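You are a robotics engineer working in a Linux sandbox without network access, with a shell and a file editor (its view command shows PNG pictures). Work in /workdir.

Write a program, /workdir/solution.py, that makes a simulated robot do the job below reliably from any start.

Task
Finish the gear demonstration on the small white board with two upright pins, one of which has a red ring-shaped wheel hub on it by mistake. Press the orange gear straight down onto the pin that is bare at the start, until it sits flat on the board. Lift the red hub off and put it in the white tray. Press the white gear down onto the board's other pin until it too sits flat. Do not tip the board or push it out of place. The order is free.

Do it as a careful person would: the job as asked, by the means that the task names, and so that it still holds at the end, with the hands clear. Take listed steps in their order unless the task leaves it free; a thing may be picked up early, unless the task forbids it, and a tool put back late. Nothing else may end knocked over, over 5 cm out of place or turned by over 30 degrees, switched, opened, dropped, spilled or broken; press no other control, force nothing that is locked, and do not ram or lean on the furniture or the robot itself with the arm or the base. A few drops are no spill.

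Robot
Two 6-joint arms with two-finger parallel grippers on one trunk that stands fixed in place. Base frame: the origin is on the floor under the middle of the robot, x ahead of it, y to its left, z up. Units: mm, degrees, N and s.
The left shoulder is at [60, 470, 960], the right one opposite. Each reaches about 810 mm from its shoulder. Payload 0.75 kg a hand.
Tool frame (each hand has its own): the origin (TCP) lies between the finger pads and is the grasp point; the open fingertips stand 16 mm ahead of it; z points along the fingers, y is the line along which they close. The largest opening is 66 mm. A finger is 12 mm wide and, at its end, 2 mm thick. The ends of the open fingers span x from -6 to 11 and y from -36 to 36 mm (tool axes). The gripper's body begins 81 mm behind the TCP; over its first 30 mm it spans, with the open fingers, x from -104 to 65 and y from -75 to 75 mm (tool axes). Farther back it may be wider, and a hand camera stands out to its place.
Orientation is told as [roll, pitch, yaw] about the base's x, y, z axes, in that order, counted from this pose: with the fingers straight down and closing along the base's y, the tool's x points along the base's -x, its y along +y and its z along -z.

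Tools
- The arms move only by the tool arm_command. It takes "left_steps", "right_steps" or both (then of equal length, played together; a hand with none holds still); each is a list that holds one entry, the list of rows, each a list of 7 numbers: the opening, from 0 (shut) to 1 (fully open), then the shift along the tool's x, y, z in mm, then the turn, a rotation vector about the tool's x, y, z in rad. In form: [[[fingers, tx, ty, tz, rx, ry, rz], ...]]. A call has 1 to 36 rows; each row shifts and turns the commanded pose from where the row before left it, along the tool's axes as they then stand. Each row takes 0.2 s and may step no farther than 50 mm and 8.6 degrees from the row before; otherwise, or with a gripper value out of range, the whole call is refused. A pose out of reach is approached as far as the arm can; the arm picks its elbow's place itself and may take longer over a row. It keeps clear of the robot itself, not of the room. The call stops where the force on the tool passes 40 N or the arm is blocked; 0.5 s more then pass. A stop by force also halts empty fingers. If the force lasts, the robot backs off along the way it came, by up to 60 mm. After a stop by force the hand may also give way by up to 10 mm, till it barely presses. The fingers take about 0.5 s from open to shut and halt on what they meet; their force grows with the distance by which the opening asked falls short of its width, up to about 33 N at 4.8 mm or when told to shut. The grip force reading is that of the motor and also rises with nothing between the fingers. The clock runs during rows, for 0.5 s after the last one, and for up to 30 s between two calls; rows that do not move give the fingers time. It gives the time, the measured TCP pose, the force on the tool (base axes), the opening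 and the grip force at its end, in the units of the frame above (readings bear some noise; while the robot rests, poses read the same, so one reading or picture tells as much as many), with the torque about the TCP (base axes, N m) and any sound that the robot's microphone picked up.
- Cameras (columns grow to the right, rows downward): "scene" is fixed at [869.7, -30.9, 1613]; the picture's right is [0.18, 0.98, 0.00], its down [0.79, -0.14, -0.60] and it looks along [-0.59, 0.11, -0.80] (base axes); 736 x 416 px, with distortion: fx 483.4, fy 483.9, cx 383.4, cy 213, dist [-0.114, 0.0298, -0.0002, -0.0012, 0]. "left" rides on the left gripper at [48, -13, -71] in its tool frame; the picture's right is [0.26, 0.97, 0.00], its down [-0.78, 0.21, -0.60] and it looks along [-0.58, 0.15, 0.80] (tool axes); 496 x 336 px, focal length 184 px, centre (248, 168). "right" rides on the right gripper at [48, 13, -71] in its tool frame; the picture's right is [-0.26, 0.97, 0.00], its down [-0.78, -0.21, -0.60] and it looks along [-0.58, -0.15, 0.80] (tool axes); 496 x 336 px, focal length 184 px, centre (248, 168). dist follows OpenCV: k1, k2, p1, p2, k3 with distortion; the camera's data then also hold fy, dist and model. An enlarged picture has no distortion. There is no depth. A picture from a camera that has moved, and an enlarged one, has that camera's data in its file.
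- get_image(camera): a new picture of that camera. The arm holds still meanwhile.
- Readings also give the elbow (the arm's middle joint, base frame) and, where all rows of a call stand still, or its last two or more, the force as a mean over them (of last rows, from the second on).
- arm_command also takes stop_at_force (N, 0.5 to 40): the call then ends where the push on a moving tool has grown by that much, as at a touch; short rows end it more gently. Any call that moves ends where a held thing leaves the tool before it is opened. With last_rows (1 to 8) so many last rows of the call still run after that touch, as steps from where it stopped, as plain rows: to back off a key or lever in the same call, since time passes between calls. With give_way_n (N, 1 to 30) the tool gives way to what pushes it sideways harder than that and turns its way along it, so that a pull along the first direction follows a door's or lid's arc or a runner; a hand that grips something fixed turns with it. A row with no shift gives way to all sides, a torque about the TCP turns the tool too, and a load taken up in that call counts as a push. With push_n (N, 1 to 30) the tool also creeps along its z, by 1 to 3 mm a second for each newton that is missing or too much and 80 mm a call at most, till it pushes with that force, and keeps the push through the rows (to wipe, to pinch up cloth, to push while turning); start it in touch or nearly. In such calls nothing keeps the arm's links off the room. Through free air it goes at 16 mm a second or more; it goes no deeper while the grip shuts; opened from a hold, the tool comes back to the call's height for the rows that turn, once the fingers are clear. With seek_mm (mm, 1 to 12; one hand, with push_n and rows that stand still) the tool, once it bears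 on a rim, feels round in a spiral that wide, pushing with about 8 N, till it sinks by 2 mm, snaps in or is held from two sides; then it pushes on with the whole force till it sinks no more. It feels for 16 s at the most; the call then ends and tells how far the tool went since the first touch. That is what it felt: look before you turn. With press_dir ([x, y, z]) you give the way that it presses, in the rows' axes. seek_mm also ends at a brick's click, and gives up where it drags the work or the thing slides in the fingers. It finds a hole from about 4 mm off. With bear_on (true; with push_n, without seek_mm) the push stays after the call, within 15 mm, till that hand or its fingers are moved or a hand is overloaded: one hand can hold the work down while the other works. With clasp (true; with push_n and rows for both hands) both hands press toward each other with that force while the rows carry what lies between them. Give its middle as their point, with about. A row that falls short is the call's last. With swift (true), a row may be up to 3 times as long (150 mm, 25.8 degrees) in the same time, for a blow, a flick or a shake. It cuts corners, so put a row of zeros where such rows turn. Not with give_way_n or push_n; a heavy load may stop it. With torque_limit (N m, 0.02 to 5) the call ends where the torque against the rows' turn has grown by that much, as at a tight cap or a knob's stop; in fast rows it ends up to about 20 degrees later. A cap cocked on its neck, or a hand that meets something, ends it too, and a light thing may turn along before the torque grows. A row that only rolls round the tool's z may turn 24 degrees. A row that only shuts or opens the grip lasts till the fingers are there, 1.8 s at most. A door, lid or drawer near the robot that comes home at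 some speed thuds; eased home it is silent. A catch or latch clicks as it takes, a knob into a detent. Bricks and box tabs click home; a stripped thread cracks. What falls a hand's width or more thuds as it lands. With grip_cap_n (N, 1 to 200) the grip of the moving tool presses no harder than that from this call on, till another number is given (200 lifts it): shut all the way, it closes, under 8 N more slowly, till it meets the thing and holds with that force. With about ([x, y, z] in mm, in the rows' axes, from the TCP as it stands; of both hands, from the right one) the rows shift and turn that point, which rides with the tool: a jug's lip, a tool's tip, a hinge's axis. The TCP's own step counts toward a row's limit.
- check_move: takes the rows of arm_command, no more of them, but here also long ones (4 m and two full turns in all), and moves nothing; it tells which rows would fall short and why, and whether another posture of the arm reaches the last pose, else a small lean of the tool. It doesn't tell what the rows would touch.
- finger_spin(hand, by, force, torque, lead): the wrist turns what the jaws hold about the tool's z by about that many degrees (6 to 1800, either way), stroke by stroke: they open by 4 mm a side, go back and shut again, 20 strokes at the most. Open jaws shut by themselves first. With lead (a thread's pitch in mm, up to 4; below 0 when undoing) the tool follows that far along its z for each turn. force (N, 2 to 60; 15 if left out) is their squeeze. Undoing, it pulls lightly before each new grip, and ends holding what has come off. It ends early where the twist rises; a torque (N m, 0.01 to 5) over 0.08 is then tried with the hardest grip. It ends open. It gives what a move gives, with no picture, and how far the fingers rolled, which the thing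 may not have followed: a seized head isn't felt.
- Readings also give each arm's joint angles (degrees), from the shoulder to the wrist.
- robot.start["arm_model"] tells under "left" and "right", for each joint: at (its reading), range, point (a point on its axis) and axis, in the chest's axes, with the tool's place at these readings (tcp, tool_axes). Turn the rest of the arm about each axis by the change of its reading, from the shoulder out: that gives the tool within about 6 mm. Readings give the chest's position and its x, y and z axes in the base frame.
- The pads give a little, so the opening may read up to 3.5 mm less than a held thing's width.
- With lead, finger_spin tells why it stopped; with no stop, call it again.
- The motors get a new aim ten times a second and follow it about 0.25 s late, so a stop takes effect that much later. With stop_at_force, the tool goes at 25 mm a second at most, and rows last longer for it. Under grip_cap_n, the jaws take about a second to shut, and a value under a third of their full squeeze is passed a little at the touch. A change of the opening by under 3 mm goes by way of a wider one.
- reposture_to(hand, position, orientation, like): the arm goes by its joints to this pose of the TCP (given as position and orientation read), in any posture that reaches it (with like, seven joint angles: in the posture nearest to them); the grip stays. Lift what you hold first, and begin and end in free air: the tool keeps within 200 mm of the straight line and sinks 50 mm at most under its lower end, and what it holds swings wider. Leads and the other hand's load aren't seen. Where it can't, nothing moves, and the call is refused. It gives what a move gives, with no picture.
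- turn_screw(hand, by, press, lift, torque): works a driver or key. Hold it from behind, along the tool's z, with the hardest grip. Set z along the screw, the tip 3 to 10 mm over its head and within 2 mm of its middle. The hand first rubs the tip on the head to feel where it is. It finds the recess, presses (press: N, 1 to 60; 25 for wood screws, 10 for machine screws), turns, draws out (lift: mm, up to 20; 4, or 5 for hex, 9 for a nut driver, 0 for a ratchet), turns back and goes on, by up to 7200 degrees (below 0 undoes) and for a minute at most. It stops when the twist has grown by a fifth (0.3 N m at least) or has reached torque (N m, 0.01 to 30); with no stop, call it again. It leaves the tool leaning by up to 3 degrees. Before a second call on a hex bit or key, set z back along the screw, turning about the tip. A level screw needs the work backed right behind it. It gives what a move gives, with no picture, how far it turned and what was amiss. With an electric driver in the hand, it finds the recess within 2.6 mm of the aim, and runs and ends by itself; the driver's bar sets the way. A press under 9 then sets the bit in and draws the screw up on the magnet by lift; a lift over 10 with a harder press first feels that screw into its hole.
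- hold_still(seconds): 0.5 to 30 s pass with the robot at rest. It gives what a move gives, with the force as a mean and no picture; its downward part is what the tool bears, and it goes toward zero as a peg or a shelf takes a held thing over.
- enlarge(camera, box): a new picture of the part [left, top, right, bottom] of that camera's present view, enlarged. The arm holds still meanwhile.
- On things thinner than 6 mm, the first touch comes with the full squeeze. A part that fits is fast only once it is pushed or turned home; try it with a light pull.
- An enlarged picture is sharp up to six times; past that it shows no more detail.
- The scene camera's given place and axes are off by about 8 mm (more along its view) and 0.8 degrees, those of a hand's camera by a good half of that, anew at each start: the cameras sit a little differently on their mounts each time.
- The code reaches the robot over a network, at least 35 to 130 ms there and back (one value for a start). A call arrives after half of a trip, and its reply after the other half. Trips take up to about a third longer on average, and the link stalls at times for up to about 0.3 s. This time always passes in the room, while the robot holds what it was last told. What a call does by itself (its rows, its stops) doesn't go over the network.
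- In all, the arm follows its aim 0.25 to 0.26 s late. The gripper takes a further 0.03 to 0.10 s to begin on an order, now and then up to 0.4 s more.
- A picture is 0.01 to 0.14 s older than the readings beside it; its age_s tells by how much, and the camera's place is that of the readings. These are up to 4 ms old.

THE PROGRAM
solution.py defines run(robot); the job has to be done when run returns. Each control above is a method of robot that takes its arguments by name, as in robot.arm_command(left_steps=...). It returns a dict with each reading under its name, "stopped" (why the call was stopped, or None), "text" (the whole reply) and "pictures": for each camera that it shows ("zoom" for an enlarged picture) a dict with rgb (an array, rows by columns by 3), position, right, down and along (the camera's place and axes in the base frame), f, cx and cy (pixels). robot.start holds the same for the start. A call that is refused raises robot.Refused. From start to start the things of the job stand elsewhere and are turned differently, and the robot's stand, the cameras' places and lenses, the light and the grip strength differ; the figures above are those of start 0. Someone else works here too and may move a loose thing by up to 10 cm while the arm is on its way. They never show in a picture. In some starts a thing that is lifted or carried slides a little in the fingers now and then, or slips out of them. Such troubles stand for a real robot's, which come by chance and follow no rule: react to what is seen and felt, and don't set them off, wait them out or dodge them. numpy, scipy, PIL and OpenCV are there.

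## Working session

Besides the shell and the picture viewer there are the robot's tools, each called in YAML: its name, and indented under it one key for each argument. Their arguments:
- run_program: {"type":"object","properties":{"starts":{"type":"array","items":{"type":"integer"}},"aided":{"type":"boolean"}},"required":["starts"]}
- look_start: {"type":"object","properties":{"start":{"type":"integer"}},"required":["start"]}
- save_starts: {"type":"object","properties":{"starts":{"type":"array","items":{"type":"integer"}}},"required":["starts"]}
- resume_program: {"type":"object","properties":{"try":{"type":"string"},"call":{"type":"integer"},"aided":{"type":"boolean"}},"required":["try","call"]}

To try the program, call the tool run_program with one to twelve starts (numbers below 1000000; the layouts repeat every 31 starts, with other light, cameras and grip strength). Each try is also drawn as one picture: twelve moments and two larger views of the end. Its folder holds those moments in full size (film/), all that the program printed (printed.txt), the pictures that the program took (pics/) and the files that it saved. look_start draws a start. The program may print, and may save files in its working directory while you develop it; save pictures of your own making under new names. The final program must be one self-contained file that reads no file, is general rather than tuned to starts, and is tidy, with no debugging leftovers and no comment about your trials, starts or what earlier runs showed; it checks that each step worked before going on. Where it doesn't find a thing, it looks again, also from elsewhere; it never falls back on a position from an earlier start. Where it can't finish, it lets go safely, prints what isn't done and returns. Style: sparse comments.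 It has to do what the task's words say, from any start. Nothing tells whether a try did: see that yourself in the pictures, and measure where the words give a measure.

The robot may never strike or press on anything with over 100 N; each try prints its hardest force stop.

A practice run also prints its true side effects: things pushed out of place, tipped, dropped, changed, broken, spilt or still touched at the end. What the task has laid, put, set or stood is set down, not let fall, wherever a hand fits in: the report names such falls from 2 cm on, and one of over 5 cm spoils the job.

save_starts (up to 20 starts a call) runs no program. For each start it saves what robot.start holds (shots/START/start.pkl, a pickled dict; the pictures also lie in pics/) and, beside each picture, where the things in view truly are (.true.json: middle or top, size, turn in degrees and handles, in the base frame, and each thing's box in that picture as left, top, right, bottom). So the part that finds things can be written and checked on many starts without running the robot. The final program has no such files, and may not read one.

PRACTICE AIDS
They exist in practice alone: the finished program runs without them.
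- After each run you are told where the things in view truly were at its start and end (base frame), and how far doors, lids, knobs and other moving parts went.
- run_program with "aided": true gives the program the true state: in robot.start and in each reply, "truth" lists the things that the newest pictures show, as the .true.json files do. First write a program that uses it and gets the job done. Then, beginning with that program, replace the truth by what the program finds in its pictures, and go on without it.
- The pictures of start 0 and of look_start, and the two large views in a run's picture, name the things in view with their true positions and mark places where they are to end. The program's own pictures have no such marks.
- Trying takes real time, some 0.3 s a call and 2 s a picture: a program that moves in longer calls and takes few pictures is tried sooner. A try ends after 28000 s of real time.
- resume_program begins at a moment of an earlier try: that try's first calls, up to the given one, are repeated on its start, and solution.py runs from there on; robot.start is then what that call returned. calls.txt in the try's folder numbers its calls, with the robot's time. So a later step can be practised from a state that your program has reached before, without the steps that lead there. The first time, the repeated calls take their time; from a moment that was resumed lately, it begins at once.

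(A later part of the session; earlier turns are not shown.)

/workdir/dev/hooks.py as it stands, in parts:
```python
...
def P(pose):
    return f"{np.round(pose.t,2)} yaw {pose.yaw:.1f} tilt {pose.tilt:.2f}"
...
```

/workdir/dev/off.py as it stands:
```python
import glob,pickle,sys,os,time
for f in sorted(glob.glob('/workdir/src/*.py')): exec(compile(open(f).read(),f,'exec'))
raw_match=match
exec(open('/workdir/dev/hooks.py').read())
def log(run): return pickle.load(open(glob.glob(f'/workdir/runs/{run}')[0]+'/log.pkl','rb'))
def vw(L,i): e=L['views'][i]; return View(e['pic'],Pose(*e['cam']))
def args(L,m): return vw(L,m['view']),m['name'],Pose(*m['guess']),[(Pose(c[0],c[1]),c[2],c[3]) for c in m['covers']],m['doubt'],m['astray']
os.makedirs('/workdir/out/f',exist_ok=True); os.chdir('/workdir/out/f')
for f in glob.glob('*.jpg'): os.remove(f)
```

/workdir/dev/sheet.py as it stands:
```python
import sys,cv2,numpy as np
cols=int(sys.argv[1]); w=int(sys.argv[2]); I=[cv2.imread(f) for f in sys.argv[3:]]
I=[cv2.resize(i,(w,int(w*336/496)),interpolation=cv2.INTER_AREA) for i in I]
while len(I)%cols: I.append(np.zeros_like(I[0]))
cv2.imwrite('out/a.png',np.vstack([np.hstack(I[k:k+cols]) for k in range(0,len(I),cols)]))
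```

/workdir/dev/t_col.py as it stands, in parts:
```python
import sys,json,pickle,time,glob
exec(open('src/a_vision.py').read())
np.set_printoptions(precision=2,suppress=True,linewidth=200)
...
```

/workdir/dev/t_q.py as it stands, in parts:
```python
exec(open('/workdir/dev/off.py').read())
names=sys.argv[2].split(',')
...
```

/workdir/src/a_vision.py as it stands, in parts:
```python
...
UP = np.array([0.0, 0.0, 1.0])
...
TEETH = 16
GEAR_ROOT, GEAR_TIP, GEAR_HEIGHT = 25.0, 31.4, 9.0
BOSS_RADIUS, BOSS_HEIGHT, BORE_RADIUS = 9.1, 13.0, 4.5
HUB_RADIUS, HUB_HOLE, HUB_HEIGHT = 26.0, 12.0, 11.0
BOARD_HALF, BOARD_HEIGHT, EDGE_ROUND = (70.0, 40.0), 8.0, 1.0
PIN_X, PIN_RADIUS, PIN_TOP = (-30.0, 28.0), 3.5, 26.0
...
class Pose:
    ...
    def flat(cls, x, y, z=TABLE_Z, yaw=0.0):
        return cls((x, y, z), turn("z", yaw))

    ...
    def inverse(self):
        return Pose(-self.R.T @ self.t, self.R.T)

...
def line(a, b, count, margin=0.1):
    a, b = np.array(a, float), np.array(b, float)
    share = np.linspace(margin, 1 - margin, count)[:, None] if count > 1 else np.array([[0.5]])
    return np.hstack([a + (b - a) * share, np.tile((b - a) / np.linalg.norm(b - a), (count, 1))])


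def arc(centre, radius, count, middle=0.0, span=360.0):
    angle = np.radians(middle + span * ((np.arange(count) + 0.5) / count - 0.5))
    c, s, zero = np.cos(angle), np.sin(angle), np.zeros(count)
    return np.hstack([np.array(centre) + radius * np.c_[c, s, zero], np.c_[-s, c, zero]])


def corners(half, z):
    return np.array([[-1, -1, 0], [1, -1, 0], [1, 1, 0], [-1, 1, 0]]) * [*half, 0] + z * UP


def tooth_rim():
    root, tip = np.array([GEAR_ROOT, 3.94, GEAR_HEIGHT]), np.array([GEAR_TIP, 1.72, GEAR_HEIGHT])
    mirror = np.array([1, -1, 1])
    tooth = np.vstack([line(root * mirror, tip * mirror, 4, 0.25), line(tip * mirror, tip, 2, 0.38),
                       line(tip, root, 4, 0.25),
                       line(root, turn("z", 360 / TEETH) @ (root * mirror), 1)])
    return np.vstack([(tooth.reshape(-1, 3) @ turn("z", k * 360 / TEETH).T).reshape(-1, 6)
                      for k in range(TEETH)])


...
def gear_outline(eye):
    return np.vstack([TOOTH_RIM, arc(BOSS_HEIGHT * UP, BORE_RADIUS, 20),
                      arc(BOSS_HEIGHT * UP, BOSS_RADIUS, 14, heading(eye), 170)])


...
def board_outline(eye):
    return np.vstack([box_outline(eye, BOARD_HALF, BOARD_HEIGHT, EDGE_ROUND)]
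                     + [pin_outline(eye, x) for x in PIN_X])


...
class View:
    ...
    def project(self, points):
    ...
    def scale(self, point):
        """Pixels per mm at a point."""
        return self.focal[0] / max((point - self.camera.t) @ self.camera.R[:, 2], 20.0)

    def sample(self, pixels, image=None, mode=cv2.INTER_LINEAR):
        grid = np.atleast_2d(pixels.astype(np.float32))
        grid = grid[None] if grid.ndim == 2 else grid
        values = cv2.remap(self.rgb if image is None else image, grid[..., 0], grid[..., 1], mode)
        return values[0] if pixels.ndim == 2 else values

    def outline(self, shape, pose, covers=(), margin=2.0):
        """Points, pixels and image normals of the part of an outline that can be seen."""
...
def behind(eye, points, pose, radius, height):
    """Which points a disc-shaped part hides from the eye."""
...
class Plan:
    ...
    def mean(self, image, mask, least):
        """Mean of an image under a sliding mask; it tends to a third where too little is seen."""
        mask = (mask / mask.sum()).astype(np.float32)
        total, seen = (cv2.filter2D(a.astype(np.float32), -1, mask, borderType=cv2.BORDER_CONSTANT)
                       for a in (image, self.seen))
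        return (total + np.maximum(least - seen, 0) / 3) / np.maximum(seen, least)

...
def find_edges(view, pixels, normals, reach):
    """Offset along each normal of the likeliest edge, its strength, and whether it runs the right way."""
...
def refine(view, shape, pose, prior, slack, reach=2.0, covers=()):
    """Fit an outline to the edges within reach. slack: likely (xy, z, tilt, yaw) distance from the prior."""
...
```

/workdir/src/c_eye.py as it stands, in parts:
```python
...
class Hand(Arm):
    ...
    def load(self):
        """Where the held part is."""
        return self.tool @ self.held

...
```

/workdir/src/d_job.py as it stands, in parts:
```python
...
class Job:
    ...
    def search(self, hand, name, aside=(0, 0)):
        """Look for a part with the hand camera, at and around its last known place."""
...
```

```bash
cd /workdir && python dev/rep.py '017_*'; grep -v "TRUE gear (\| q \|TRUE wheel" runs/017_start35/trace.txt | awk '/MOUNT/{f=1} /CHECK/{f=0} f' | cut -c1-140 | sed 's/held.*//; s/cmd-read.*w [0-9.]*//'
```

```text
== 017_start35  189.7  pics 65
   (561,120,0,0)@0.0 [L orange 30] MOUNT@27.0:5looks RELE(560,120,0,0)@46.5 [L hub 25] PICK(561,120,0,0)@56.3 [R hub 25] PICK@78.5:1looks [L white 25] MOUN(560,120,0,0)@133.3 MOUN(559,120,0,0)@142.2 OVERFALSE@145.0 MOUN(558,121,0,0)@157.2 MOUN(559,120,0,0)@168.5 MOUN(558,121,0,0)@174.8 MOUNT@120.5:10looks RELE(557,119,0,0)@181.2 RELE(557,118,0,0)@182.8
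   low #35b0.72 #38b0.71 #41b0.70 #44b0.59 #54b0.68 cpu 33
  27.0 MOUNT left
  27.0 THREAD left 5.000000000000136
  29.2      l n7 tool [525.9 121.4 961.6]  move err [-1.1   0.21  0.13] [ 0.5  0.1 -0.
  29.2   OVER board True load-goal [-2.42 -2.92 30.63] tilt 0.39 
  32.0      l n10 tool [529.7 123.9 953.4]  settle err [ 1.28 -0.38 -1.17] [ 0.2  0.1 -0.1]
  32.0   OVER board True load-goal [ 1.46 -0.5  23.21] tilt 0.14 
  34.9      l n10 tool [528.6 125.5 951.1]  settle err [ 0.17  1.1  -0.43] [ 0.1 -0.   0.
  34.9   OVER board True load-goal [ 0.42  0.97 20.49] tilt 0.12 
  38.0      l n10 tool [528.9 124.  952.6]  settle err [ 0.27 -0.45  1.05] [-0.  -0.   0.
  38.0   OVER board True load-goal [ 0.82 -0.49 22.36] tilt 0.32 
  41.0      l n10 tool [527.9 125.1 950.4]  settle err [-0.72  0.58 -1.13] [ 0.2  0.2 -0.
  41.0   OVER board True load-goal [-0.58  0.6  19.88] tilt 0.35 
  42.7      l n4 tool [528.7 124.1 945.1] 
  44.9      l n8 tool [528.3 124.  930.2] 
  44.9 RELEASE left
  46.5      l n4 tool [527.7 124.1 928.2] 
  46.5        TRUE gear board (560.0, 120.0, 913.0, 0.0, 0)
  48.1      l n5 tool [527.7 123.4 953.4]  move err [ 0.  -0.7  3.2] [-0.3 -0.1 -0. ]
 120.5 MOUNT left
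 120.5 THREAD left -16.10542385972945
 123.5      l n11 tool [587.1 123.3 959.8]  move err [-0.84  0.97 -1.  ] [ 0.   0.1 -0
 123.5   OVER board True load-goal [-0.41  1.23 28.34] tilt 0.23 
 128.9      l n10 tool [587.3 122.4 951.8]  settle err [-0.75  0.78 -2.11] [ 0.3 -0.1 -0.
 128.9   OVER board True load-goal [ 0.07  0.57 22.42] tilt 1.04 
 133.3      l n5 tool [589.1 119.6 947. ] 
 133.3        TRUE gear board (560.0, 120.0, 913.0, 0.0, 0)
 134.5      l n3 tool [588.4 119.  951.4]  move err [-0.7  -0.6  -1.48] [ 0.   0.1 -0.
 137.1      l n10 tool [587.  121.4 948.3]  settle err [-0.34 -0.02 -2.56] [ 0.1  0.3 -0.1]
 137.1   OVER board True load-goal [ 0.23 -1.33 18.54] tilt 5.72 
 142.2      l n3 tool [586.1 121.  950.8]  move err [-1.47 -0.05 -1.7 ] [0.2 0.3 0. ]
 142.2        TRUE gear board (559.0, 120.0, 913.0, 0.0, 0)
 145.0      l n11 tool [585.5 124.  947.6]  settle err [-0.53 -0.07 -2.51] [ 0.4  0.3 
 145.0   OVER board False load-goal [-0.33  1.14 18.48] tilt 0.91 
 145.0 LOCATE left board
 145.0 SEARCH left board
 149.7      l n6 tool [557.5 121.3 967.8]  move err [-0.7  -0.17  2.59] [-0.1 -0.1 -0.
 149.7 THREAD left 5.17656629042895
 151.1      l n3 tool [583.  124.7 961.4]  move err [-1.37 -0.19  1.37] [-0.  -0.1 -0.
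 151.1   OVER board True load-goal [-0.28  0.71 32.35] tilt 0.73 
 154.0      l n10 tool [583.5 123.2 952.2]  settle err [-0.15 -0.42 -0.83] [-0.1  0.3  0.
 154.0   OVER board True load-goal [-0.18 -1.01 23.63] tilt 0.22 
 157.2      l n10 tool [584.9 124.7 949.5]  settle err [ 1.    0.45 -0.51] [ 0.6 -0.1 -0. ]
 157.2   OVER board True load-goal [ 1.19  0.54 20.6 ] tilt 0.40 
 157.2        TRUE gear board (558.0, 121.0, 913.0, 0.0, 0)
 162.8      l n10 tool [584.8 124.2 948.8]  settle err [ 0.55  0.16 -1.28] [ 0.2  0.2 -0.
 162.8   OVER board True load-goal [ 1.94 -1.09 19.73] tilt 0.11 
 168.5      l n10 tool [582.4 125.3 949.9]  settle err [-0.61 -0.05 -0.17] [ 0.3 -0.1 -0.
 168.5   OVER board True load-goal [-0.21 -0.28 20.99] tilt 0.37 
 168.5        TRUE gear board (559.0, 120.0, 913.0, 0.0, 0)
 170.9      l n5 tool [584.2 123.5 946.7] 
 172.2      l n3 tool [584.5 122.4 954.4]  move err [ 0.3  -1.1   2.39] [-0.1  0.1 -0. ]
 174.8      l n10 tool [583.5 125.4 950.5]  settle err [ 0.34 -0.26  0.42] [-0.  -0.1  0.
 174.8   OVER board True load-goal [-0.22  0.4  21.33] tilt 0.13 
 174.8        TRUE gear board (558.0, 121.0, 913.0, 0.0, 0)
 179.2      l n5 tool [582.9 125.1 942.1] 
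 181.2      l n7 tool [583.8 124.4 928.7] 
 181.2 RELEASE left
 181.2        TRUE gear board (557.0, 119.0, 913.0, 0.0, 0)
 182.8      l n4 tool [583.7 124.6 927.4] 
 182.8        TRUE gear board (557.0, 118.0, 913.0, 0.0, 0)
 184.3      l n5 tool [583.8 123.8 951.3]  move err [ 0.1 -0.8  1.9] [-0.1  0.3 -0.1]
```

```bash
cd /workdir && R=runs/017_start35; awk '$1>120 && $1<180' $R/trace.txt | grep "board q\|orange q\|TRUE gear (" | cut -c1-110;  python dev/sheet.py 3 640 $R/fit035.jpg $R/fit038.jpg $R/fit041.jpg $R/fit048.jpg $R/fit054.jpg $R/fit060.jpg
```

```text
 120.5        TRUE gear (587.0, 121.0, 941.0, -70.0, 1)
 123.5        TRUE gear (588.0, 121.0, 941.0, -70.0, 1)
 123.5   #34 orange q 0.90 s 0.21 [531.89 117.5  908.41] yaw 5.7 tilt 0.82 d [ 0.9 -0.6  0.4] 0.0s
 123.5   #35 board q 0.72 s 0.16 [561.53 119.84 901.17] yaw 0.1 tilt 0.93 d [0.2 1.6 1.2] 2.8s
 123.5        TRUE gear (588.0, 120.0, 935.0, -70.0, 1)
 128.9   #37 orange q 0.89 s 0.19 [531.92 117.47 906.54] yaw 5.8 tilt 0.91 d [-0.4 -1.8 -1.5] 0.0s
 128.9   #38 board q 0.71 s 0.14 [561.91 118.85 900.24] yaw 1.0 tilt 0.34 d [0.6 0.9 0.2] 2.8s
 128.9        TRUE gear (589.0, 117.0, 930.0, -70.0, 6)
 133.3        TRUE gear (529.0, 120.0, 912.0, 64.0, 0)
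 133.3        TRUE gear (589.0, 116.0, 934.0, -70.0, 6)
 134.5        TRUE gear (587.0, 119.0, 931.0, -69.0, 6)
 137.1   #40 orange q 0.87 s 0.17 [530.35 118.24 907.93] yaw 6.0 tilt 0.41 d [-1.3  0.1 -0.1] 0.0s
 137.1   #41 board q 0.70 s 0.15 [560.9  120.44 900.97] yaw 0.5 tilt 0.60 d [0.3 1.5 1. ] 2.6s
 137.1        TRUE gear (586.0, 118.0, 934.0, -69.0, 7)
 142.2        TRUE gear (586.0, 119.0, 931.0, -70.0, 1)
 145.0   #43 orange q 0.88 s 0.18 [531.92 118.67 907.67] yaw 6.6 tilt 0.72 d [ 0.6 -1.3 -0.3] 0.0s
 145.0   #44 board q 0.59 s 0.15 [562.86 117.78 898.78] yaw 2.2 tilt 1.79 d [ 1.4 -1.4 -1.2] 2.7s
 145.0        TRUE gear (560.0, 117.0, 953.0, -54.0, 1)
 149.7   #45 board q 0.84 s 0.27 [559.57 122.24 898.78] yaw 1.7 tilt 0.96 d [-1.9  3.1 -1.2] 0.1s
 149.7        TRUE gear (586.0, 120.0, 946.0, -48.0, 1)
 151.1        TRUE gear (586.0, 121.0, 946.0, -48.0, 1)
 151.1   #47 orange q 1.00 s 0.44 [529.95 119.65 906.97] yaw 6.3 tilt 0.34 d [-0.8 -1.5 -1. ] 0.0s
 151.1   #48 board q 0.83 s 0.40 [560.1  121.48 899.98] yaw 1.6 tilt 0.60 d [-0.6 -0.5 -0. ] 0.1s
 151.1        TRUE gear (586.0, 119.0, 936.0, -48.0, 0)
 154.0   #50 orange q 0.91 s 0.23 [529.91 119.27 907.2 ] yaw 6.2 tilt 1.01 d [-0.  -0.8 -0.8] 0.0s
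 154.0   #51 board q 0.85 s 0.26 [559.85 121.07 899.73] yaw 1.5 tilt 0.58 d [-0.1  0.2 -0.3] 0.1s
 154.0        TRUE gear (587.0, 121.0, 933.0, -48.0, 1)
 157.2   #53 orange q 0.88 s 0.19 [530.55 119.52 907.19] yaw 6.3 tilt 0.30 d [ 0.3 -1.2 -0.8] 0.0s
 157.2   #54 board q 0.68 s 0.25 [560.42 121.38 899.93] yaw 1.6 tilt 0.21 d [ 0.2 -0.1 -0.1] 2.8s
 157.2        TRUE gear (528.0, 120.0, 912.0, 65.0, 0)
 157.2        TRUE gear (587.0, 120.0, 933.0, -48.0, 1)
 162.8        TRUE gear (587.0, 120.0, 932.0, -48.0, 1)
 162.8   #56 orange q 0.90 s 0.20 [529.42 120.31 907.21] yaw 6.9 tilt 0.39 d [-1.1 -0.1 -0.8] 0.0s
 162.8   #57 board q 0.79 s 0.26 [559.25 122.43 900.04] yaw 2.2 tilt 0.13 d [-1.3  1.2  0. ] 2.8s
 162.8        TRUE gear (585.0, 121.0, 934.0, -47.0, 1)
 168.5   #59 orange q 0.86 s 0.19 [529.59 120.39 907.11] yaw 6.9 tilt 0.35 d [ 0.3 -0.8 -0.9] 0.0s
 168.5   #60 board q 0.83 s 0.23 [559.6  122.82 900.72] yaw 2.2 tilt 0.23 d [-0.   1.   0.7] 0.7s
 168.5        TRUE gear (529.0, 120.0, 912.0, 65.0, 0)
 168.5        TRUE gear (586.0, 119.0, 930.0, -47.0, 1)
 170.9        TRUE gear (587.0, 118.0, 938.0, -47.0, 1)
 172.2        TRUE gear (586.0, 121.0, 934.0, -47.0, 0)
 174.8   #62 orange q 0.90 s 0.18 [530.31 119.67 907.43] yaw 6.9 tilt 0.26 d [ 0.8 -1.9 -0.6] 0.0s
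 174.8   #63 board q 0.77 s 0.26 [560.41 121.84 900.04] yaw 2.1 tilt 0.26 d [ 0.9 -0.8  0. ] 2.8s
 174.8        TRUE gear (585.0, 121.0, 926.0, -47.0, 0)
 179.2        TRUE gear (586.0, 120.0, 912.0, -47.0, 0)
```

View /workdir/out/a.png

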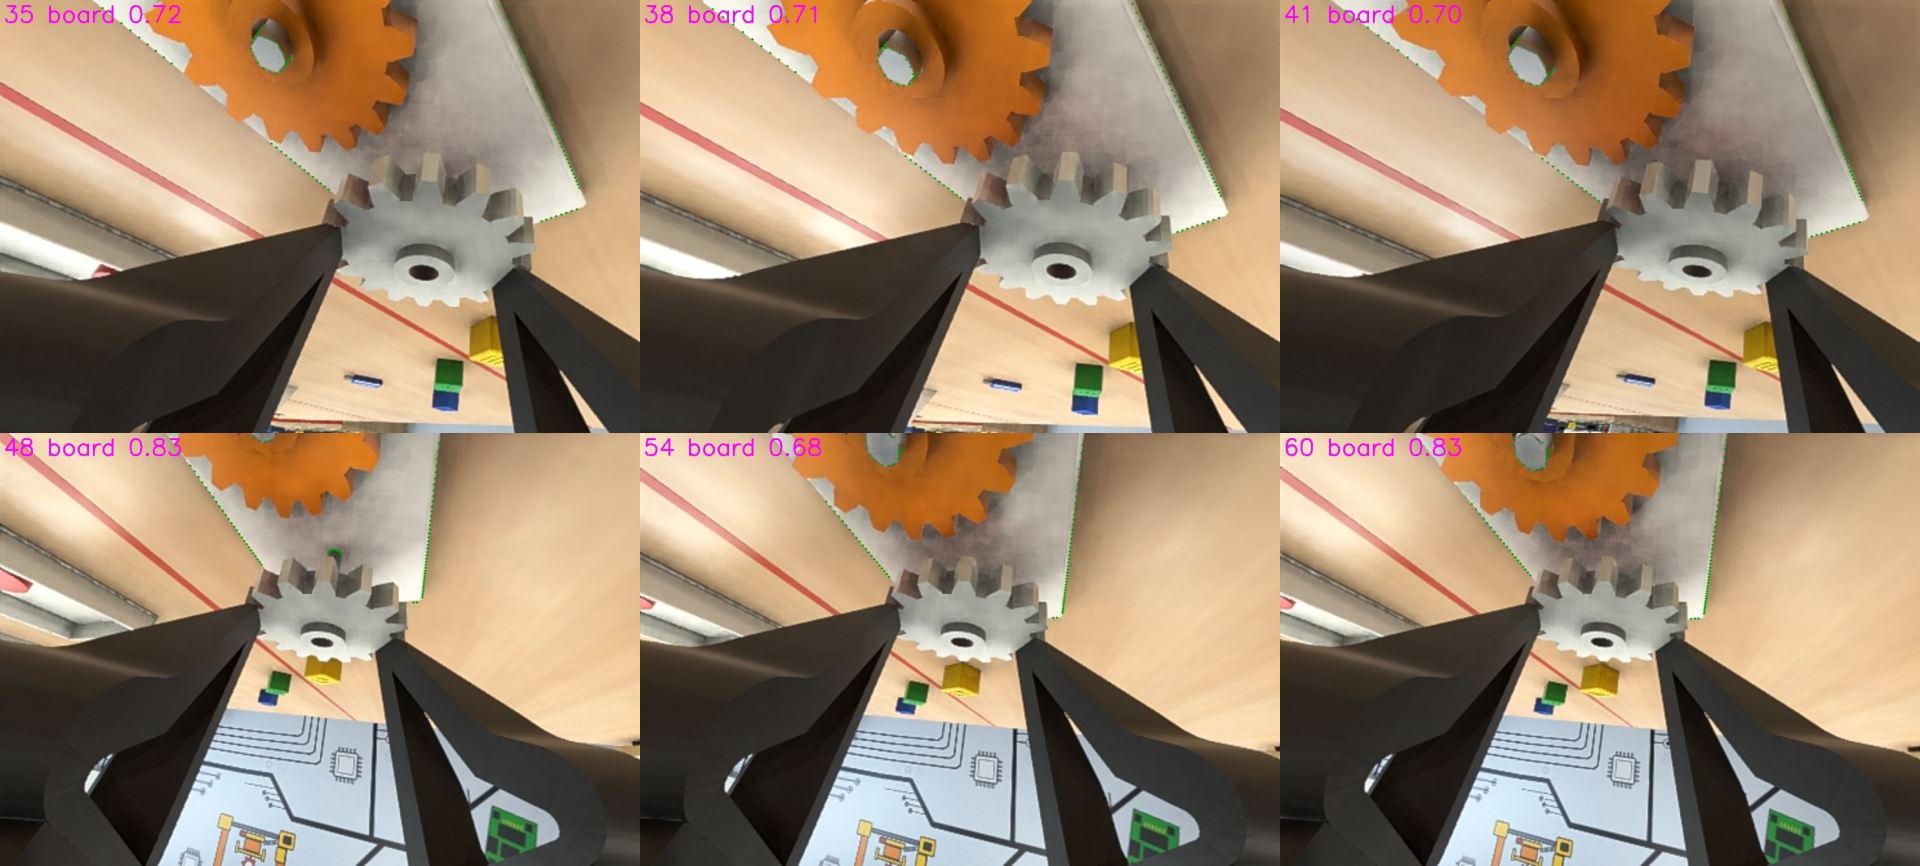

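```bash
cd /workdir && cat > dev/t_prof.py <<'E'
exec(open('/workdir/dev/off.py').read())
import random
random.seed(1); tiles=[]
for run in ['016_start1','016_start12','016_start13','016_start17','016_start22','016_start30','017_start35']:
    L=log(run); items=[]
    for m in L['matches']:
        if m['name']!='board' or m['q']<0.7: continue
        v,_,g,cov,_,_=args(L,m); pose=Pose(*m['fit']); eye=pose.inverse()@v.camera.t
        if eye[2]>130: continue
        C=corners(BOARD_HALF,0)
        for k in range(4):
            a,b=C[k],C[(k+1)%4]; al=(b-a)/np.linalg.norm(b-a); n=np.cross(al,UP)
            d=(eye-a)@n
            if d<8: continue
            s=np.linspace(4,np.linalg.norm(b-a)-4,60); off=np.linspace(-5,7,120)
            pts=a+8*UP+s[:,None,None]*al+off[None,:,None]*n
            px=v.project(pose@pts); ok=(v.sample(px,v.room)>2).all(1)
            for c in cov: ok&=~behind(v.camera.t,(pose@pts).reshape(-1,3),*c).reshape(60,-1).any(1)
            if ok.sum()<20: continue
            foot=d*8/eye[2]
            items.append((m['n'],k,v.sample(px)[ok].mean(0),foot))
    for n,k,prof,foot in random.sample(items,min(5,len(items))):
        im=np.full((110,360,3),255,np.uint8); im[:24]=cv2.resize(prof[None],(360,24))[...,::-1].clip(0,255)
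        for c,col in enumerate([(0,0,255),(0,160,0),(255,0,0)]):
            cv2.polylines(im,[np.c_[np.arange(120)*3,115-prof[:,c]*0.36].astype(np.int32)],False,col,1,cv2.LINE_AA)
        for o,col in((0,(255,0,255)),(foot,(0,0,0))): cv2.line(im,(int((o+5)*30),24),(int((o+5)*30),110),col,1)
        cv2.putText(im,f'{run[9:]} #{n} s{k}',(2,105),0,0.45,(0,0,0),1); im[:,-2:]=0; tiles.append(im)
while len(tiles)%5: tiles.append(tiles[0]*0)
cv2.imwrite('/workdir/out/a.png',np.vstack([np.hstack(tiles[i:i+5]) for i in range(0,len(tiles),5)]))
E
python dev/t_prof.py
```

```text
(no output)
```

View /workdir/out/a.png

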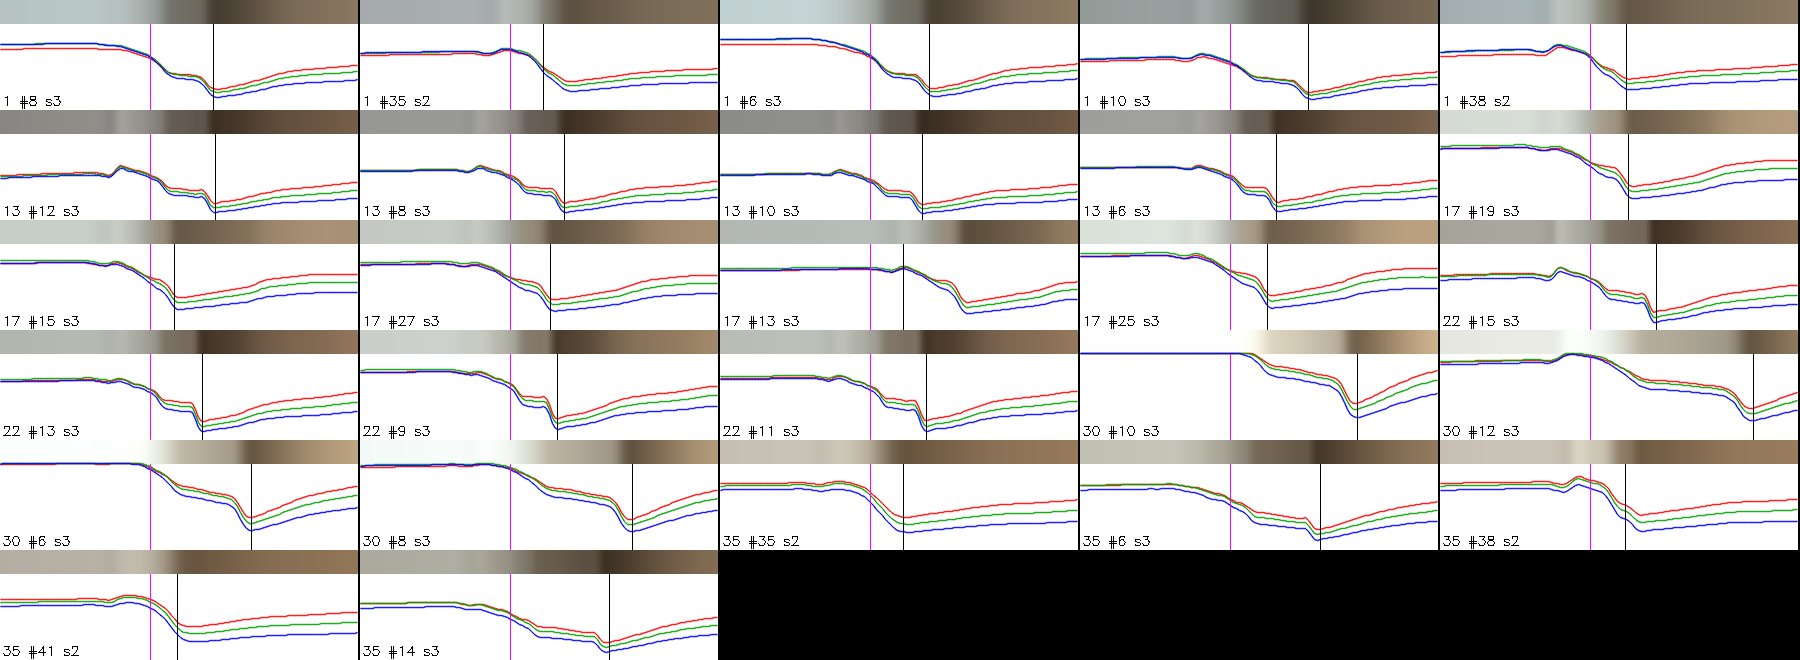

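```bash
cd /workdir && cat > dev/t_bias.py <<'E'
import re,glob,pickle,sys,numpy as np
np.set_printoptions(precision=2,suppress=True,linewidth=200)
ALL={'orange':[],'white':[]}
for run in sorted(sum((glob.glob('/workdir/runs/'+a) for a in sys.argv[1:]),[])):
    L=open(run+'/trace.txt').read().split('\n'); G=pickle.load(open(run+'/log.pkl','rb')); M={m['n']:m for m in G['matches']}
    gear=None; D={'orange':[],'white':[]}; board=None
    for i,l in enumerate(L):
        if ' PICK' in l: name=l.split()[3]
        if 'TRUE gear board' in l: board=eval(l.split('board')[1])
        elif 'TRUE gear' in l:
            g=eval(l.split('gear')[1])
            if g[2]>925: gear=g
        elif '#' in l: n=int(re.search(r'#(\d+)',l)[1])
        if 'OVER board True' in l and gear:
            for x in L[i+1:i+5]:
                if 'TRUE gear board' in x and x.split()[0]==l.split()[0]: board=eval(x.split('board')[1])
            m=np.array(re.search(r'load-goal \[(.*?)\]',l)[1].split(),float)
            if m[2]>15:
                px={'orange':-30,'white':28}[name]; a=np.radians(board[3])
                t=np.array([gear[0]-board[0]-px*np.cos(a),gear[1]-board[1]-px*np.sin(a),gear[2]-4.5-908])
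                cam=G['views'][M[n]['view']]['cam'][0]; r=np.array(M[n]['fit'][0])+[px,0,0]-cam; r=r[:2]/np.linalg.norm(r[:2])
                e=m-t; D[name].append([e[:2]@r,r[0]*e[1]-r[1]*e[0],e[2]])
            gear=None
    print(run[14:],*[f'{k} n{len(v)} {np.mean(v,0)} sd {np.std(v,0)}' for k,v in D.items() if v])
    for k in D:
        if D[k]: ALL[k].append(np.mean(D[k],0))
for k in ALL: print(k,np.mean(ALL[k],0),np.std(ALL[k],0))
E
python dev/t_bias.py '016_*' '017_*'
```

```text
016_start1 orange n2 [ 0.81  0.37 -0.72] sd [0.07 0.04 0.25] white n2 [-0.13  1.17  0.5 ] sd [0.03 0.   0.15]
016_start12 orange n3 [ 0.49  0.2  -0.81] sd [0.17 0.32 0.32] white n2 [ 0.51  0.52 -1.06] sd [0.1  0.4  0.12]
016_start13 orange n3 [ 0.77 -0.07 -0.65] sd [0.28 0.1  0.32] white n6 [ 1.69 -0.32 -0.71] sd [0.63 0.33 0.37]
016_start17 orange n10 [ 0.31 -0.22 -0.13] sd [0.81 0.92 0.94] white n3 [ 0.73 -0.48 -0.19] sd [0.15 0.31 0.11]
016_start22 orange n3 [ 0.57 -0.13 -0.66] sd [0.2  0.16 0.19] white n17 [ 1.15 -0.09 -0.24] sd [0.62 0.41 0.48]
016_start30 orange n3 [ 0.95  0.14 -0.45] sd [0.14 0.21 0.33] white n4 [ 0.99  0.81 -0.72] sd [0.54 1.74 0.35]
017_start35 orange n5 [ 0.6  -0.02 -0.19] sd [0.19 0.21 0.26] white n9 [ 0.68  0.33 -0.17] sd [0.67 0.46 0.4 ]
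orange [ 0.64  0.04 -0.51] [0.2  0.19 0.25]
white [ 0.8   0.28 -0.37] [0.52 0.56 0.47]
```

```bash
cd /workdir && python - <<'E'
p='src/a_vision.py'; s=open(p).read()
s=s.replace("GEAR_ROOT, GEAR_TIP, GEAR_HEIGHT = 25.0, 31.4, 9.0","GEAR_ROOT, GEAR_TIP, GEAR_HEIGHT = 24.8, 31.1, 9.0")
s=s.replace("= 9.1, 13.0, 4.5","= 9.0, 13.0, 4.5").replace("GEAR_ROOT, 3.94,","GEAR_ROOT, 3.9,").replace("GEAR_TIP, 1.72,","GEAR_TIP, 1.7,")
open(p,'w').write(s)
E
cat > dev/data.py <<'E'
exec(open('/workdir/dev/off.py').read())
import re
def looks(run):
    """(name, log, matches of the look, true miss), and the orange check matches"""
    d=glob.glob('/workdir/runs/'+run)[0]; L=open(d+'/trace.txt').read().split('\n'); G=log(run); M={m['n']:m for m in G['matches']}
    gear=None; out=[]; chk=None; inchk=False
    for i,l in enumerate(L):
        if ' PICK' in l: name=l.split()[3]
        if ' CHECK' in l: inchk='orange' in l
        if 'TRUE gear board' in l: board=eval(l.split('board')[1])
        elif 'TRUE gear' in l:
            g=eval(l.split('gear')[1])
            if g[2]>925: gear=g
        elif '#' in l:
            n=int(re.search(r'#(\d+)',l)[1])
            if inchk and M[n]['name']=='orange': chk=(M[n-1],M[n]); inchk=False
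        if 'OVER board' in l and gear:
            for x in L[i+1:i+5]:
                if 'TRUE gear board' in x and x.split()[0]==l.split()[0]: board=eval(x.split('board')[1])
            m=np.array(re.search(r'load-goal \[(.*?)\]',l)[1].split(),float)
            if m[2]>15:
                px={'orange':-30,'white':28}[name]; a=np.radians(board[3])
                t=np.array([gear[0]-board[0]-px*np.cos(a),gear[1]-board[1]-px*np.sin(a),gear[2]-4.5-908])
                out.append((name,[x for x in G['matches'] if x['view']==M[n]['view']],t,px))
            gear=None
    return G,out,chk
RUNS=['016_start1','016_start12','016_start13','016_start17','016_start22','016_start30','017_start35']
def err(v,board,held,t,px):
    goal=board@Pose((px,0,8)); e=(goal.inverse()@held).t-t; r=(goal.t-v.camera.t)[:2]; r/=np.linalg.norm(r)
    return [e[:2]@r,r[0]*e[1]-r[1]*e[0],e[2]]
E
cat > dev/t_comp.py <<'E'
exec(open('/workdir/dev/data.py').read())
def loc(v,shape,g,cov,slack=(30,3,2,30),r=(0.7,2.1)): return max((refine(v,shape,g,g,slack,x,cov) for x in r),key=lambda f:f.quality)
TOT={}
for run in RUNS:
    G,out,chk=looks(run)
    v,_,_,cov,_,_=args(G,chk[0]); B=loc(v,board_outline,Pose(*chk[0]['fit']),cov).pose
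    v.camera=B.inverse()@v.camera
    v2=vw(G,chk[1]['view']); O=v.camera@v2.camera.inverse()@Pose(*chk[1]['fit'])
    free=loc(v,gear_outline,O,[]).pose
    rel=loc(v,gear_outline,Pose.flat(*O.t[:2],8,O.yaw),[],(30,.002,.002,30)).pose
    print(run,'free',P(free),'| rel',rel.t)
    def comp(eye):
        rows=gear_outline(rel.inverse()@eye); b=board_outline(eye)
        b=b[~(behind(eye,b[:,:3],rel,GEAR_TIP+1,GEAR_HEIGHT)|behind(eye,b[:,:3],rel,BOSS_RADIUS,BOSS_HEIGHT))]
        return np.vstack([b,np.hstack([rel@rows[:,:3],rows[:,3:]@rel.R.T])])
    R={}
    for name,ms,t,px in out:
        v=vw(G,ms[0]['view']); held=loc(v,gear_outline,Pose(*ms[0]['fit']),[]).pose
        vb,_,g,cov,_,_=args(G,ms[-1]); T=v.camera@vb.camera.inverse()
        if name=='white':
            # matches of one look share a picture, but the camera was relevelled between them
            o=loc(v,gear_outline,Pose(*ms[1]['fit']),[(held,GEAR_TIP+1,9)]).pose
            hc=[(held,GEAR_TIP+1,9),(held,BOSS_RADIUS,13)]; g=o@rel.inverse()
            R.setdefault('gear',[]).append(err(v,g,held,t,px))
            f=loc(v,comp,g,hc,r=(1.5,)); R.setdefault('comp',[]).append(err(v,f.pose,held,t,px)+[f.quality])
            f=loc(v,board_outline,f.pose,hc+[(o,GEAR_TIP+1,9),(o,BOSS_RADIUS,13)],r=(0.7,)); R.setdefault('board',[]).append(err(v,f.pose,held,t,px)+[f.quality])
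        else:
            R.setdefault('orange',[]).append(err(v,Pose(*ms[-1]['fit']),held,t,px))
    for k,x in R.items(): print('    ',k,len(x),np.mean(x,0),np.std(x,0)[:3]); TOT.setdefault(k,[]).append(np.mean(x,0))
for k,x in TOT.items(): print(k,np.mean(x,0),np.std(x,0))
E
python dev/t_comp.py
```

```text
016_start1 free [-31.78   0.15   9.41] yaw 23.0 tilt 0.46 | rel [-31.25  -0.42   8.  ]
     orange 2 [ 0.12  0.32 -0.08] [0.08 0.05 0.25]
     gear 2 [-1.28  0.63  0.84] [0.17 0.09 0.26]
     comp 2 [-1.38  0.68  0.99  0.75] [0.12 0.07 0.2 ]
     board 2 [-1.29  0.89  1.17  0.59] [0.17 0.12 0.24]
016_start12 free [-30.72  -0.56   7.17] yaw 7.3 tilt 0.37 | rel [-30.89  -0.44   8.  ]
     orange 3 [ 0.07  0.16 -0.24] [0.17 0.32 0.31]
     gear 2 [-0.02  0.27 -0.2 ] [0.15 0.36 0.01]
     comp 2 [ 0.12  0.44 -0.65  0.91] [0.16 0.37 0.05]
     board 2 [ 0.09  0.47 -0.66  0.83] [0.15 0.36 0.05]
016_start13 free [-31.01  -0.16   7.26] yaw 10.3 tilt 0.35 | rel [-31.28  -0.08   8.  ]
     orange 3 [ 0.17 -0.08  0.  ] [0.27 0.1  0.33]
     gear 6 [ 0.44 -0.27  0.29] [0.74 0.21 0.36]
     comp 6 [ 0.66 -0.35 -0.21  0.86] [0.65 0.18 0.32]
     board 6 [ 0.9  -0.24 -0.19  0.84] [0.73 0.24 0.34]
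016_start17 free [-30.13  -0.42   7.72] yaw -10.8 tilt 0.78 | rel [-30.15  -0.49   8.  ]
     orange 10 [-0.29 -0.23  0.36] [0.83 0.91 0.96]
     gear 3 [0.59 1.03 0.76] [0.16 0.25 0.32]
     comp 3 [ 0.85  0.84 -0.34  0.87] [0.16 0.3  0.24]
     board 3 [ 1.31  0.89 -0.21  0.95] [0.35 0.42 0.43]
016_start22 free [-30.58   1.01   7.68] yaw -6.6 tilt 0.16 | rel [-30.72   0.9    8.  ]
     orange 3 [-0.04 -0.11 -0.07] [0.2  0.17 0.19]
     gear 21 [ 0.24 -0.06  0.35] [0.53 0.37 0.36]
     comp 21 [0.39 0.03 0.14 0.89] [0.51 0.37 0.31]
     board 21 [0.48 0.06 0.16 0.85] [0.54 0.37 0.31]
016_start30 free [-29.85  -0.42   7.48] yaw 30.9 tilt 1.03 | rel [-30.06  -0.55   8.  ]
     orange 3 [0.12 0.13 0.02] [0.16 0.21 0.33]
     gear 4 [-0.09  1.14  0.61] [0.58 1.71 0.3 ]
     comp 4 [ 0.24  0.86 -0.11  0.83] [0.58 1.71 0.33]
     board 4 [ 0.29  0.81 -0.12  0.85] [0.56 1.73 0.35]
017_start35 free [-31.4   -0.23   8.58] yaw 4.9 tilt 0.43 | rel [-31.23  -0.46   8.  ]
     orange 5 [-0.14  0.01  0.21] [0.19 0.22 0.26]
     gear 10 [-0.94 -0.05  0.39] [0.68 0.38 0.36]
     comp 10 [-0.92 -0.05  0.43  0.78] [0.61 0.44 0.46]
     board 10 [-0.5   0.11  0.44  0.67] [0.67 0.52 0.46]
orange [0.   0.03 0.03] [0.15 0.17 0.18]
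gear [-0.15  0.38  0.44] [0.65 0.52 0.32]
comp [-0.01  0.35  0.04  0.84] [0.77 0.44 0.5  0.06]
board [0.18 0.43 0.08 0.8 ] [0.8  0.42 0.54 0.11]
```

```bash
cd /workdir && cat > dev/t_chk.py <<'E'
exec(open('/workdir/dev/data.py').read())
T=[]
for run in ['016_start1','017_start35','016_start13']:
    G,out,chk=looks(run)
    for m in (chk[0],[o for o in out if o[0]=='white'][-1][1][-1]):
        v,_,_,cov,_,_=args(G,m); B=Pose(*m['fit'])
        img=cv2.resize(np.clip(v.rgb,0,255).astype(np.uint8)[...,::-1],None,fx=1.9,fy=1.9,interpolation=cv2.INTER_CUBIC)
        pts,px,nr=v.outline(board_outline,B,cov,3.5); mi,st,al=find_edges(v,px,nr,max(1.5,.4*v.scale(B.t)))
        for u,a,s_,e in zip(px,al,st,mi):
            cv2.circle(img,tuple(int(round((c+.5)*1.9*4-2)) for c in u),5,(0,160,0) if a and s_>3 and abs(e)<.6 else (0,0,255) if a and s_>3 else (255,0,0),-1,cv2.LINE_AA,2)
        cv2.putText(img,f"{run} {m['n']} {m['q']:.2f}",(5,24),0,.8,(255,0,255),2); T.append(img)
cv2.imwrite('/workdir/out/a.png',np.vstack([np.hstack(T[0:2]),np.hstack(T[2:4])]))
E
python dev/t_chk.py
```

```text
(no output)
```

View /workdir/out/a.png

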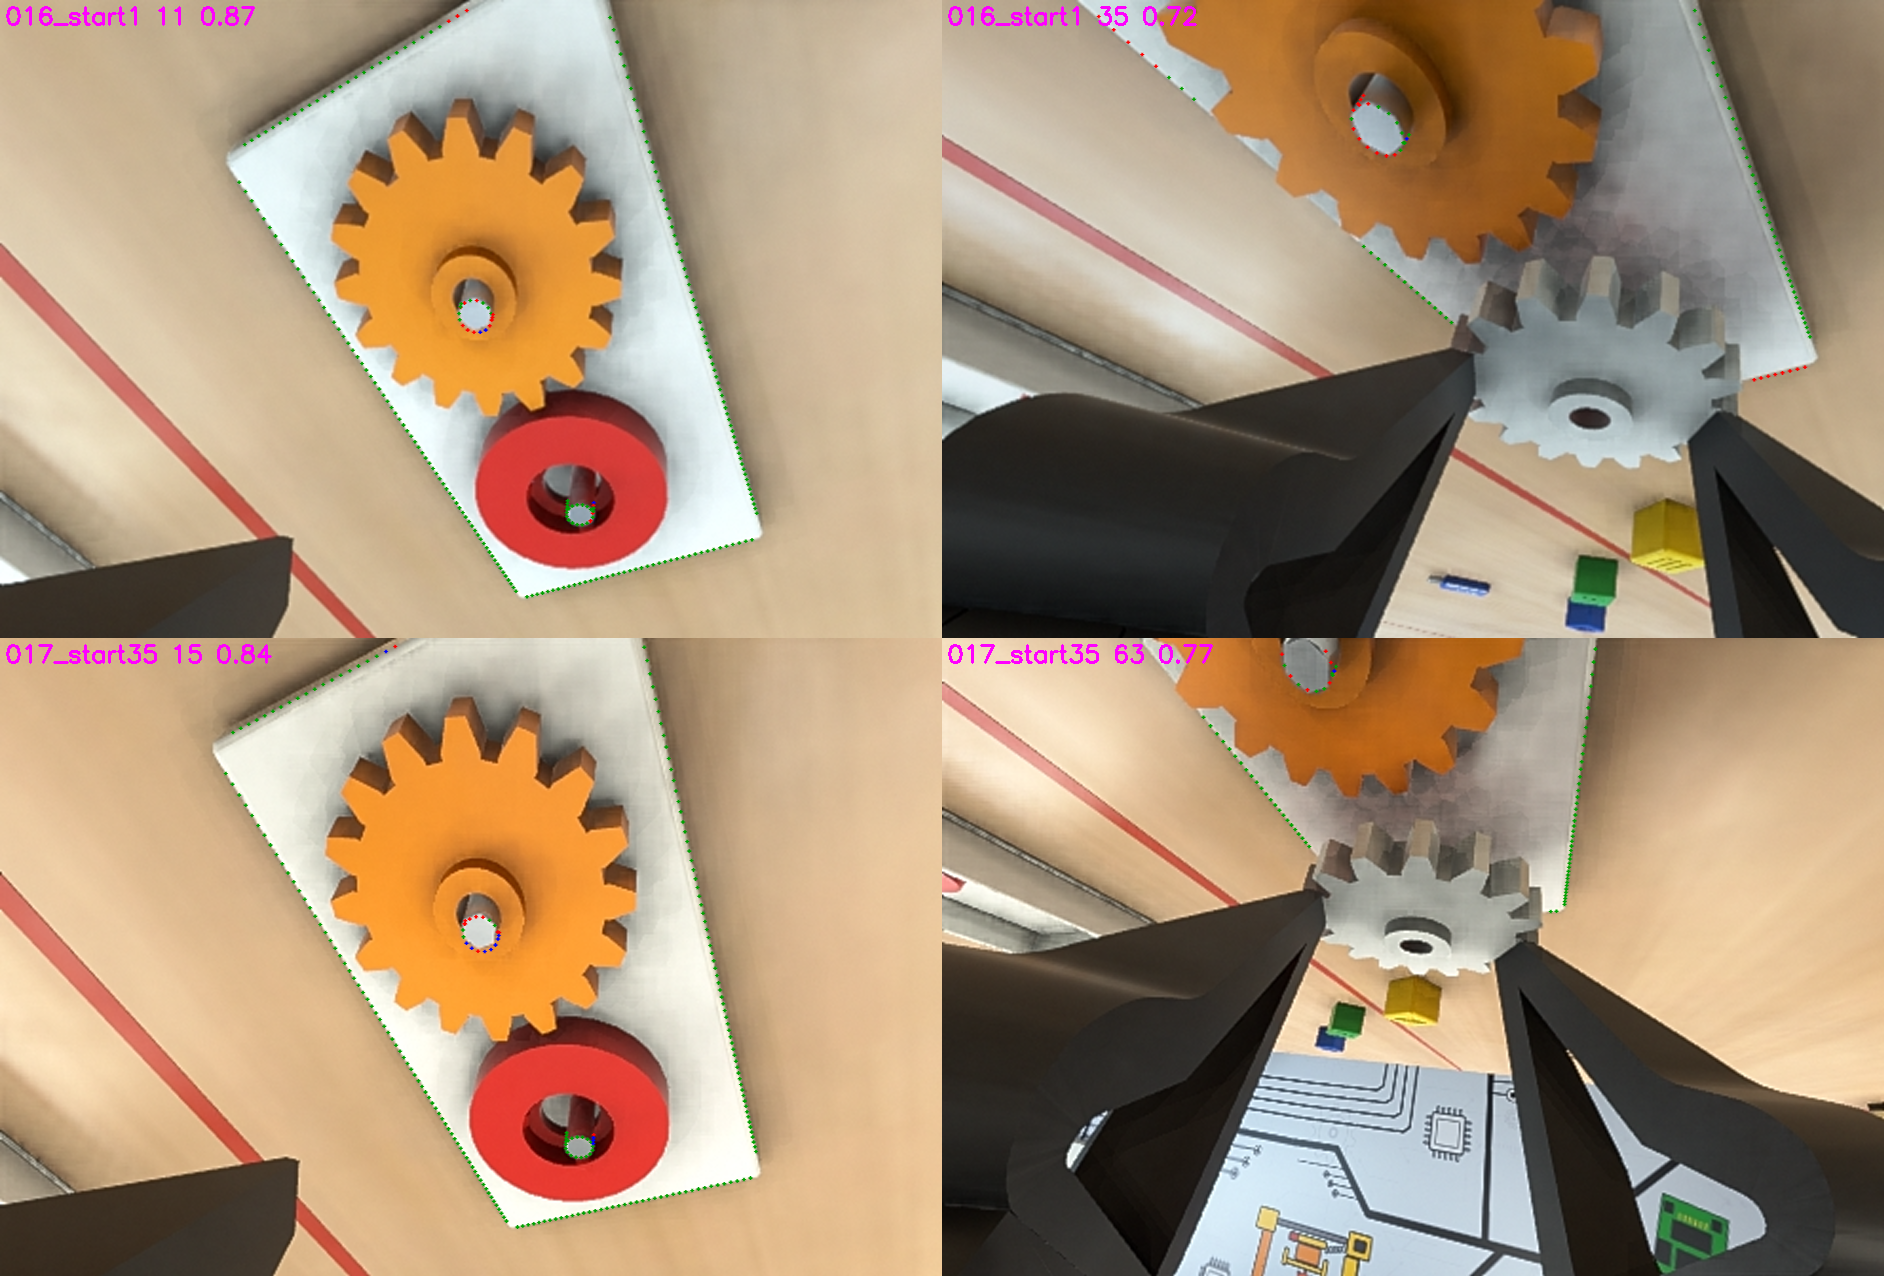

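```bash
cd /workdir && cat > dev/t_log.py <<'E'
exec(open('/workdir/dev/data.py').read())
import copy
def loc(v,shape,g,cov,slack=(30,3,2,30),r=(0.7,1.5,4.5)): return max((refine(v,shape,g,g,slack,x,cov) for x in r),key=lambda f:f.quality)
F={'lin':lambda a:a,'log':lambda a:150*np.log(a+10),'inv':lambda a:-150*150/(a+10),'inv2':lambda a:-75*150**2/(a+10)**2}
DATA={run:looks(run) for run in RUNS}
for key,fn in F.items():
    def tv(v): w=copy.copy(v); w.rgb=fn(v.rgb).astype(np.float32); return w
    TOT={}; print('==',key)
    for run in RUNS:
        G,out,chk=DATA[run]
        v,_,_,cov,_,_=args(G,chk[0]); f=loc(tv(v),board_outline,Pose(*chk[0]['fit']),cov); B=f.pose
        v.camera=B.inverse()@v.camera
        v2=vw(G,chk[1]['view']); O=v.camera@v2.camera.inverse()@Pose(*chk[1]['fit'])
        free=loc(v,gear_outline,O,[]).pose
        rel=loc(v,gear_outline,Pose.flat(*O.t[:2],8,O.yaw),[],(30,.002,.002,30)).pose
        pins=[refine(v,lambda e:arc((x,0,26),3.4,24),Pose(),Pose(),(3,.002,.002,.002),1.5).pose.t[:2] for x in PIN_X]
        TOT.setdefault('check q,z,tilt,pins',[]).append([f.quality,free.t[2],free.tilt,*pins[0],*pins[1]])
        R={}
        for name,ms,t,px in out:
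            v=vw(G,ms[0]['view']); held=loc(v,gear_outline,Pose(*ms[0]['fit']),[],r=(.7,2.1)).pose
            vb,_,g,cov,_,_=args(G,ms[-1])
            f=loc(tv(v),board_outline,g,cov); R.setdefault(name,[]).append(err(v,f.pose,held,t,px)+[f.quality])
            if name=='white':
                o=loc(v,gear_outline,Pose(*ms[1]['fit']),[(held,GEAR_TIP+1,9)],r=(.7,2.1)).pose; g=o@rel.inverse()
                R.setdefault('gear',[]).append(err(v,g,held,t,px))
                f=loc(tv(v),board_outline,g,cov,(.1,.14,.1,.12),(1.5,)); R.setdefault('tight',[]).append(err(v,f.pose,held,t,px)+[f.quality])
        for k,x in R.items(): TOT.setdefault(k,[]).append(np.median(x,0))
    for k,x in TOT.items(): print('  ',k,np.mean(x,0),np.std(x,0), np.array(x)[:,0] if k in('white','tight','gear') else '')
E
python dev/t_log.py
```

```text
== lin
   check q,z,tilt,pins [ 0.87  7.87  0.47 -0.06  0.06  0.25  0.08] [0.04 0.73 0.3  0.2  0.09 0.14 0.14] 
   orange [-0.02  0.08  0.    0.96] [0.2  0.16 0.14 0.03] 
   white [0.23 0.18 0.19 0.84] [0.63 0.48 0.44 0.08] [-0.95  0.06  1.23  0.26  0.57  0.57 -0.15]
   gear [0.04 0.38 0.42] [0.61 0.45 0.31] [-1.28 -0.03  0.63  0.64  0.32  0.22 -0.24]
   tight [0.06 0.4  0.41 0.48] [0.62 0.45 0.34 0.19] [-1.29  0.07  0.66  0.62  0.33  0.24 -0.23]
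== log
   check q,z,tilt,pins [ 0.88  7.77  0.48 -0.05  0.05  0.22  0.06] [0.03 0.72 0.32 0.19 0.09 0.13 0.14] 
   orange [ 0.03  0.04 -0.    0.95] [0.2  0.15 0.15 0.04] 
   white [ 0.21  0.17 -0.    0.89] [0.49 0.44 0.36 0.06] [-0.6  -0.04  1.03  0.19  0.45  0.57 -0.14]
   gear [0.06 0.36 0.42] [0.61 0.43 0.31] [-1.23  0.    0.65  0.68  0.35  0.25 -0.27]
   tight [0.05 0.37 0.4  0.4 ] [0.61 0.44 0.33 0.11] [-1.24 -0.02  0.66  0.64  0.37  0.24 -0.26]
== inv
   check q,z,tilt,pins [0.87 7.59 0.5  0.1  0.06 0.26 0.06] [0.02 0.59 0.36 0.21 0.13 0.19 0.19] 
   orange [ 0.1   0.03 -0.06  0.94] [0.19 0.17 0.14 0.04] 
   white [ 0.08  0.1  -0.12  0.89] [0.31 0.47 0.43 0.07] [-0.43 -0.12  0.43  0.13  0.19  0.52 -0.14]
   gear [0.17 0.42 0.42] [0.44 0.54 0.31] [-0.61  0.05  0.64  0.71  0.39  0.25 -0.24]
   tight [0.17 0.43 0.4  0.33] [0.43 0.54 0.32 0.07] [-0.6   0.04  0.64  0.68  0.4   0.22 -0.22]
== inv2
   check q,z,tilt,pins [0.84 7.45 0.53 0.09 0.05 0.21 0.05] [0.03 0.58 0.39 0.21 0.13 0.19 0.17] 
   orange [ 0.11  0.07 -0.18  0.91] [0.19 0.19 0.22 0.06] 
   white [ 0.14  0.02 -0.15  0.84] [0.4  0.52 0.43 0.08] [-0.33 -0.17  0.71  0.24  0.18  0.68 -0.31]
   gear [0.18 0.4  0.42] [0.43 0.52 0.31] [-0.59  0.09  0.61  0.74  0.4   0.24 -0.24]
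   tight [0.17 0.4  0.4  0.29] [0.43 0.52 0.32 0.04] [-0.58  0.06  0.61  0.72  0.41  0.22 -0.22]
```

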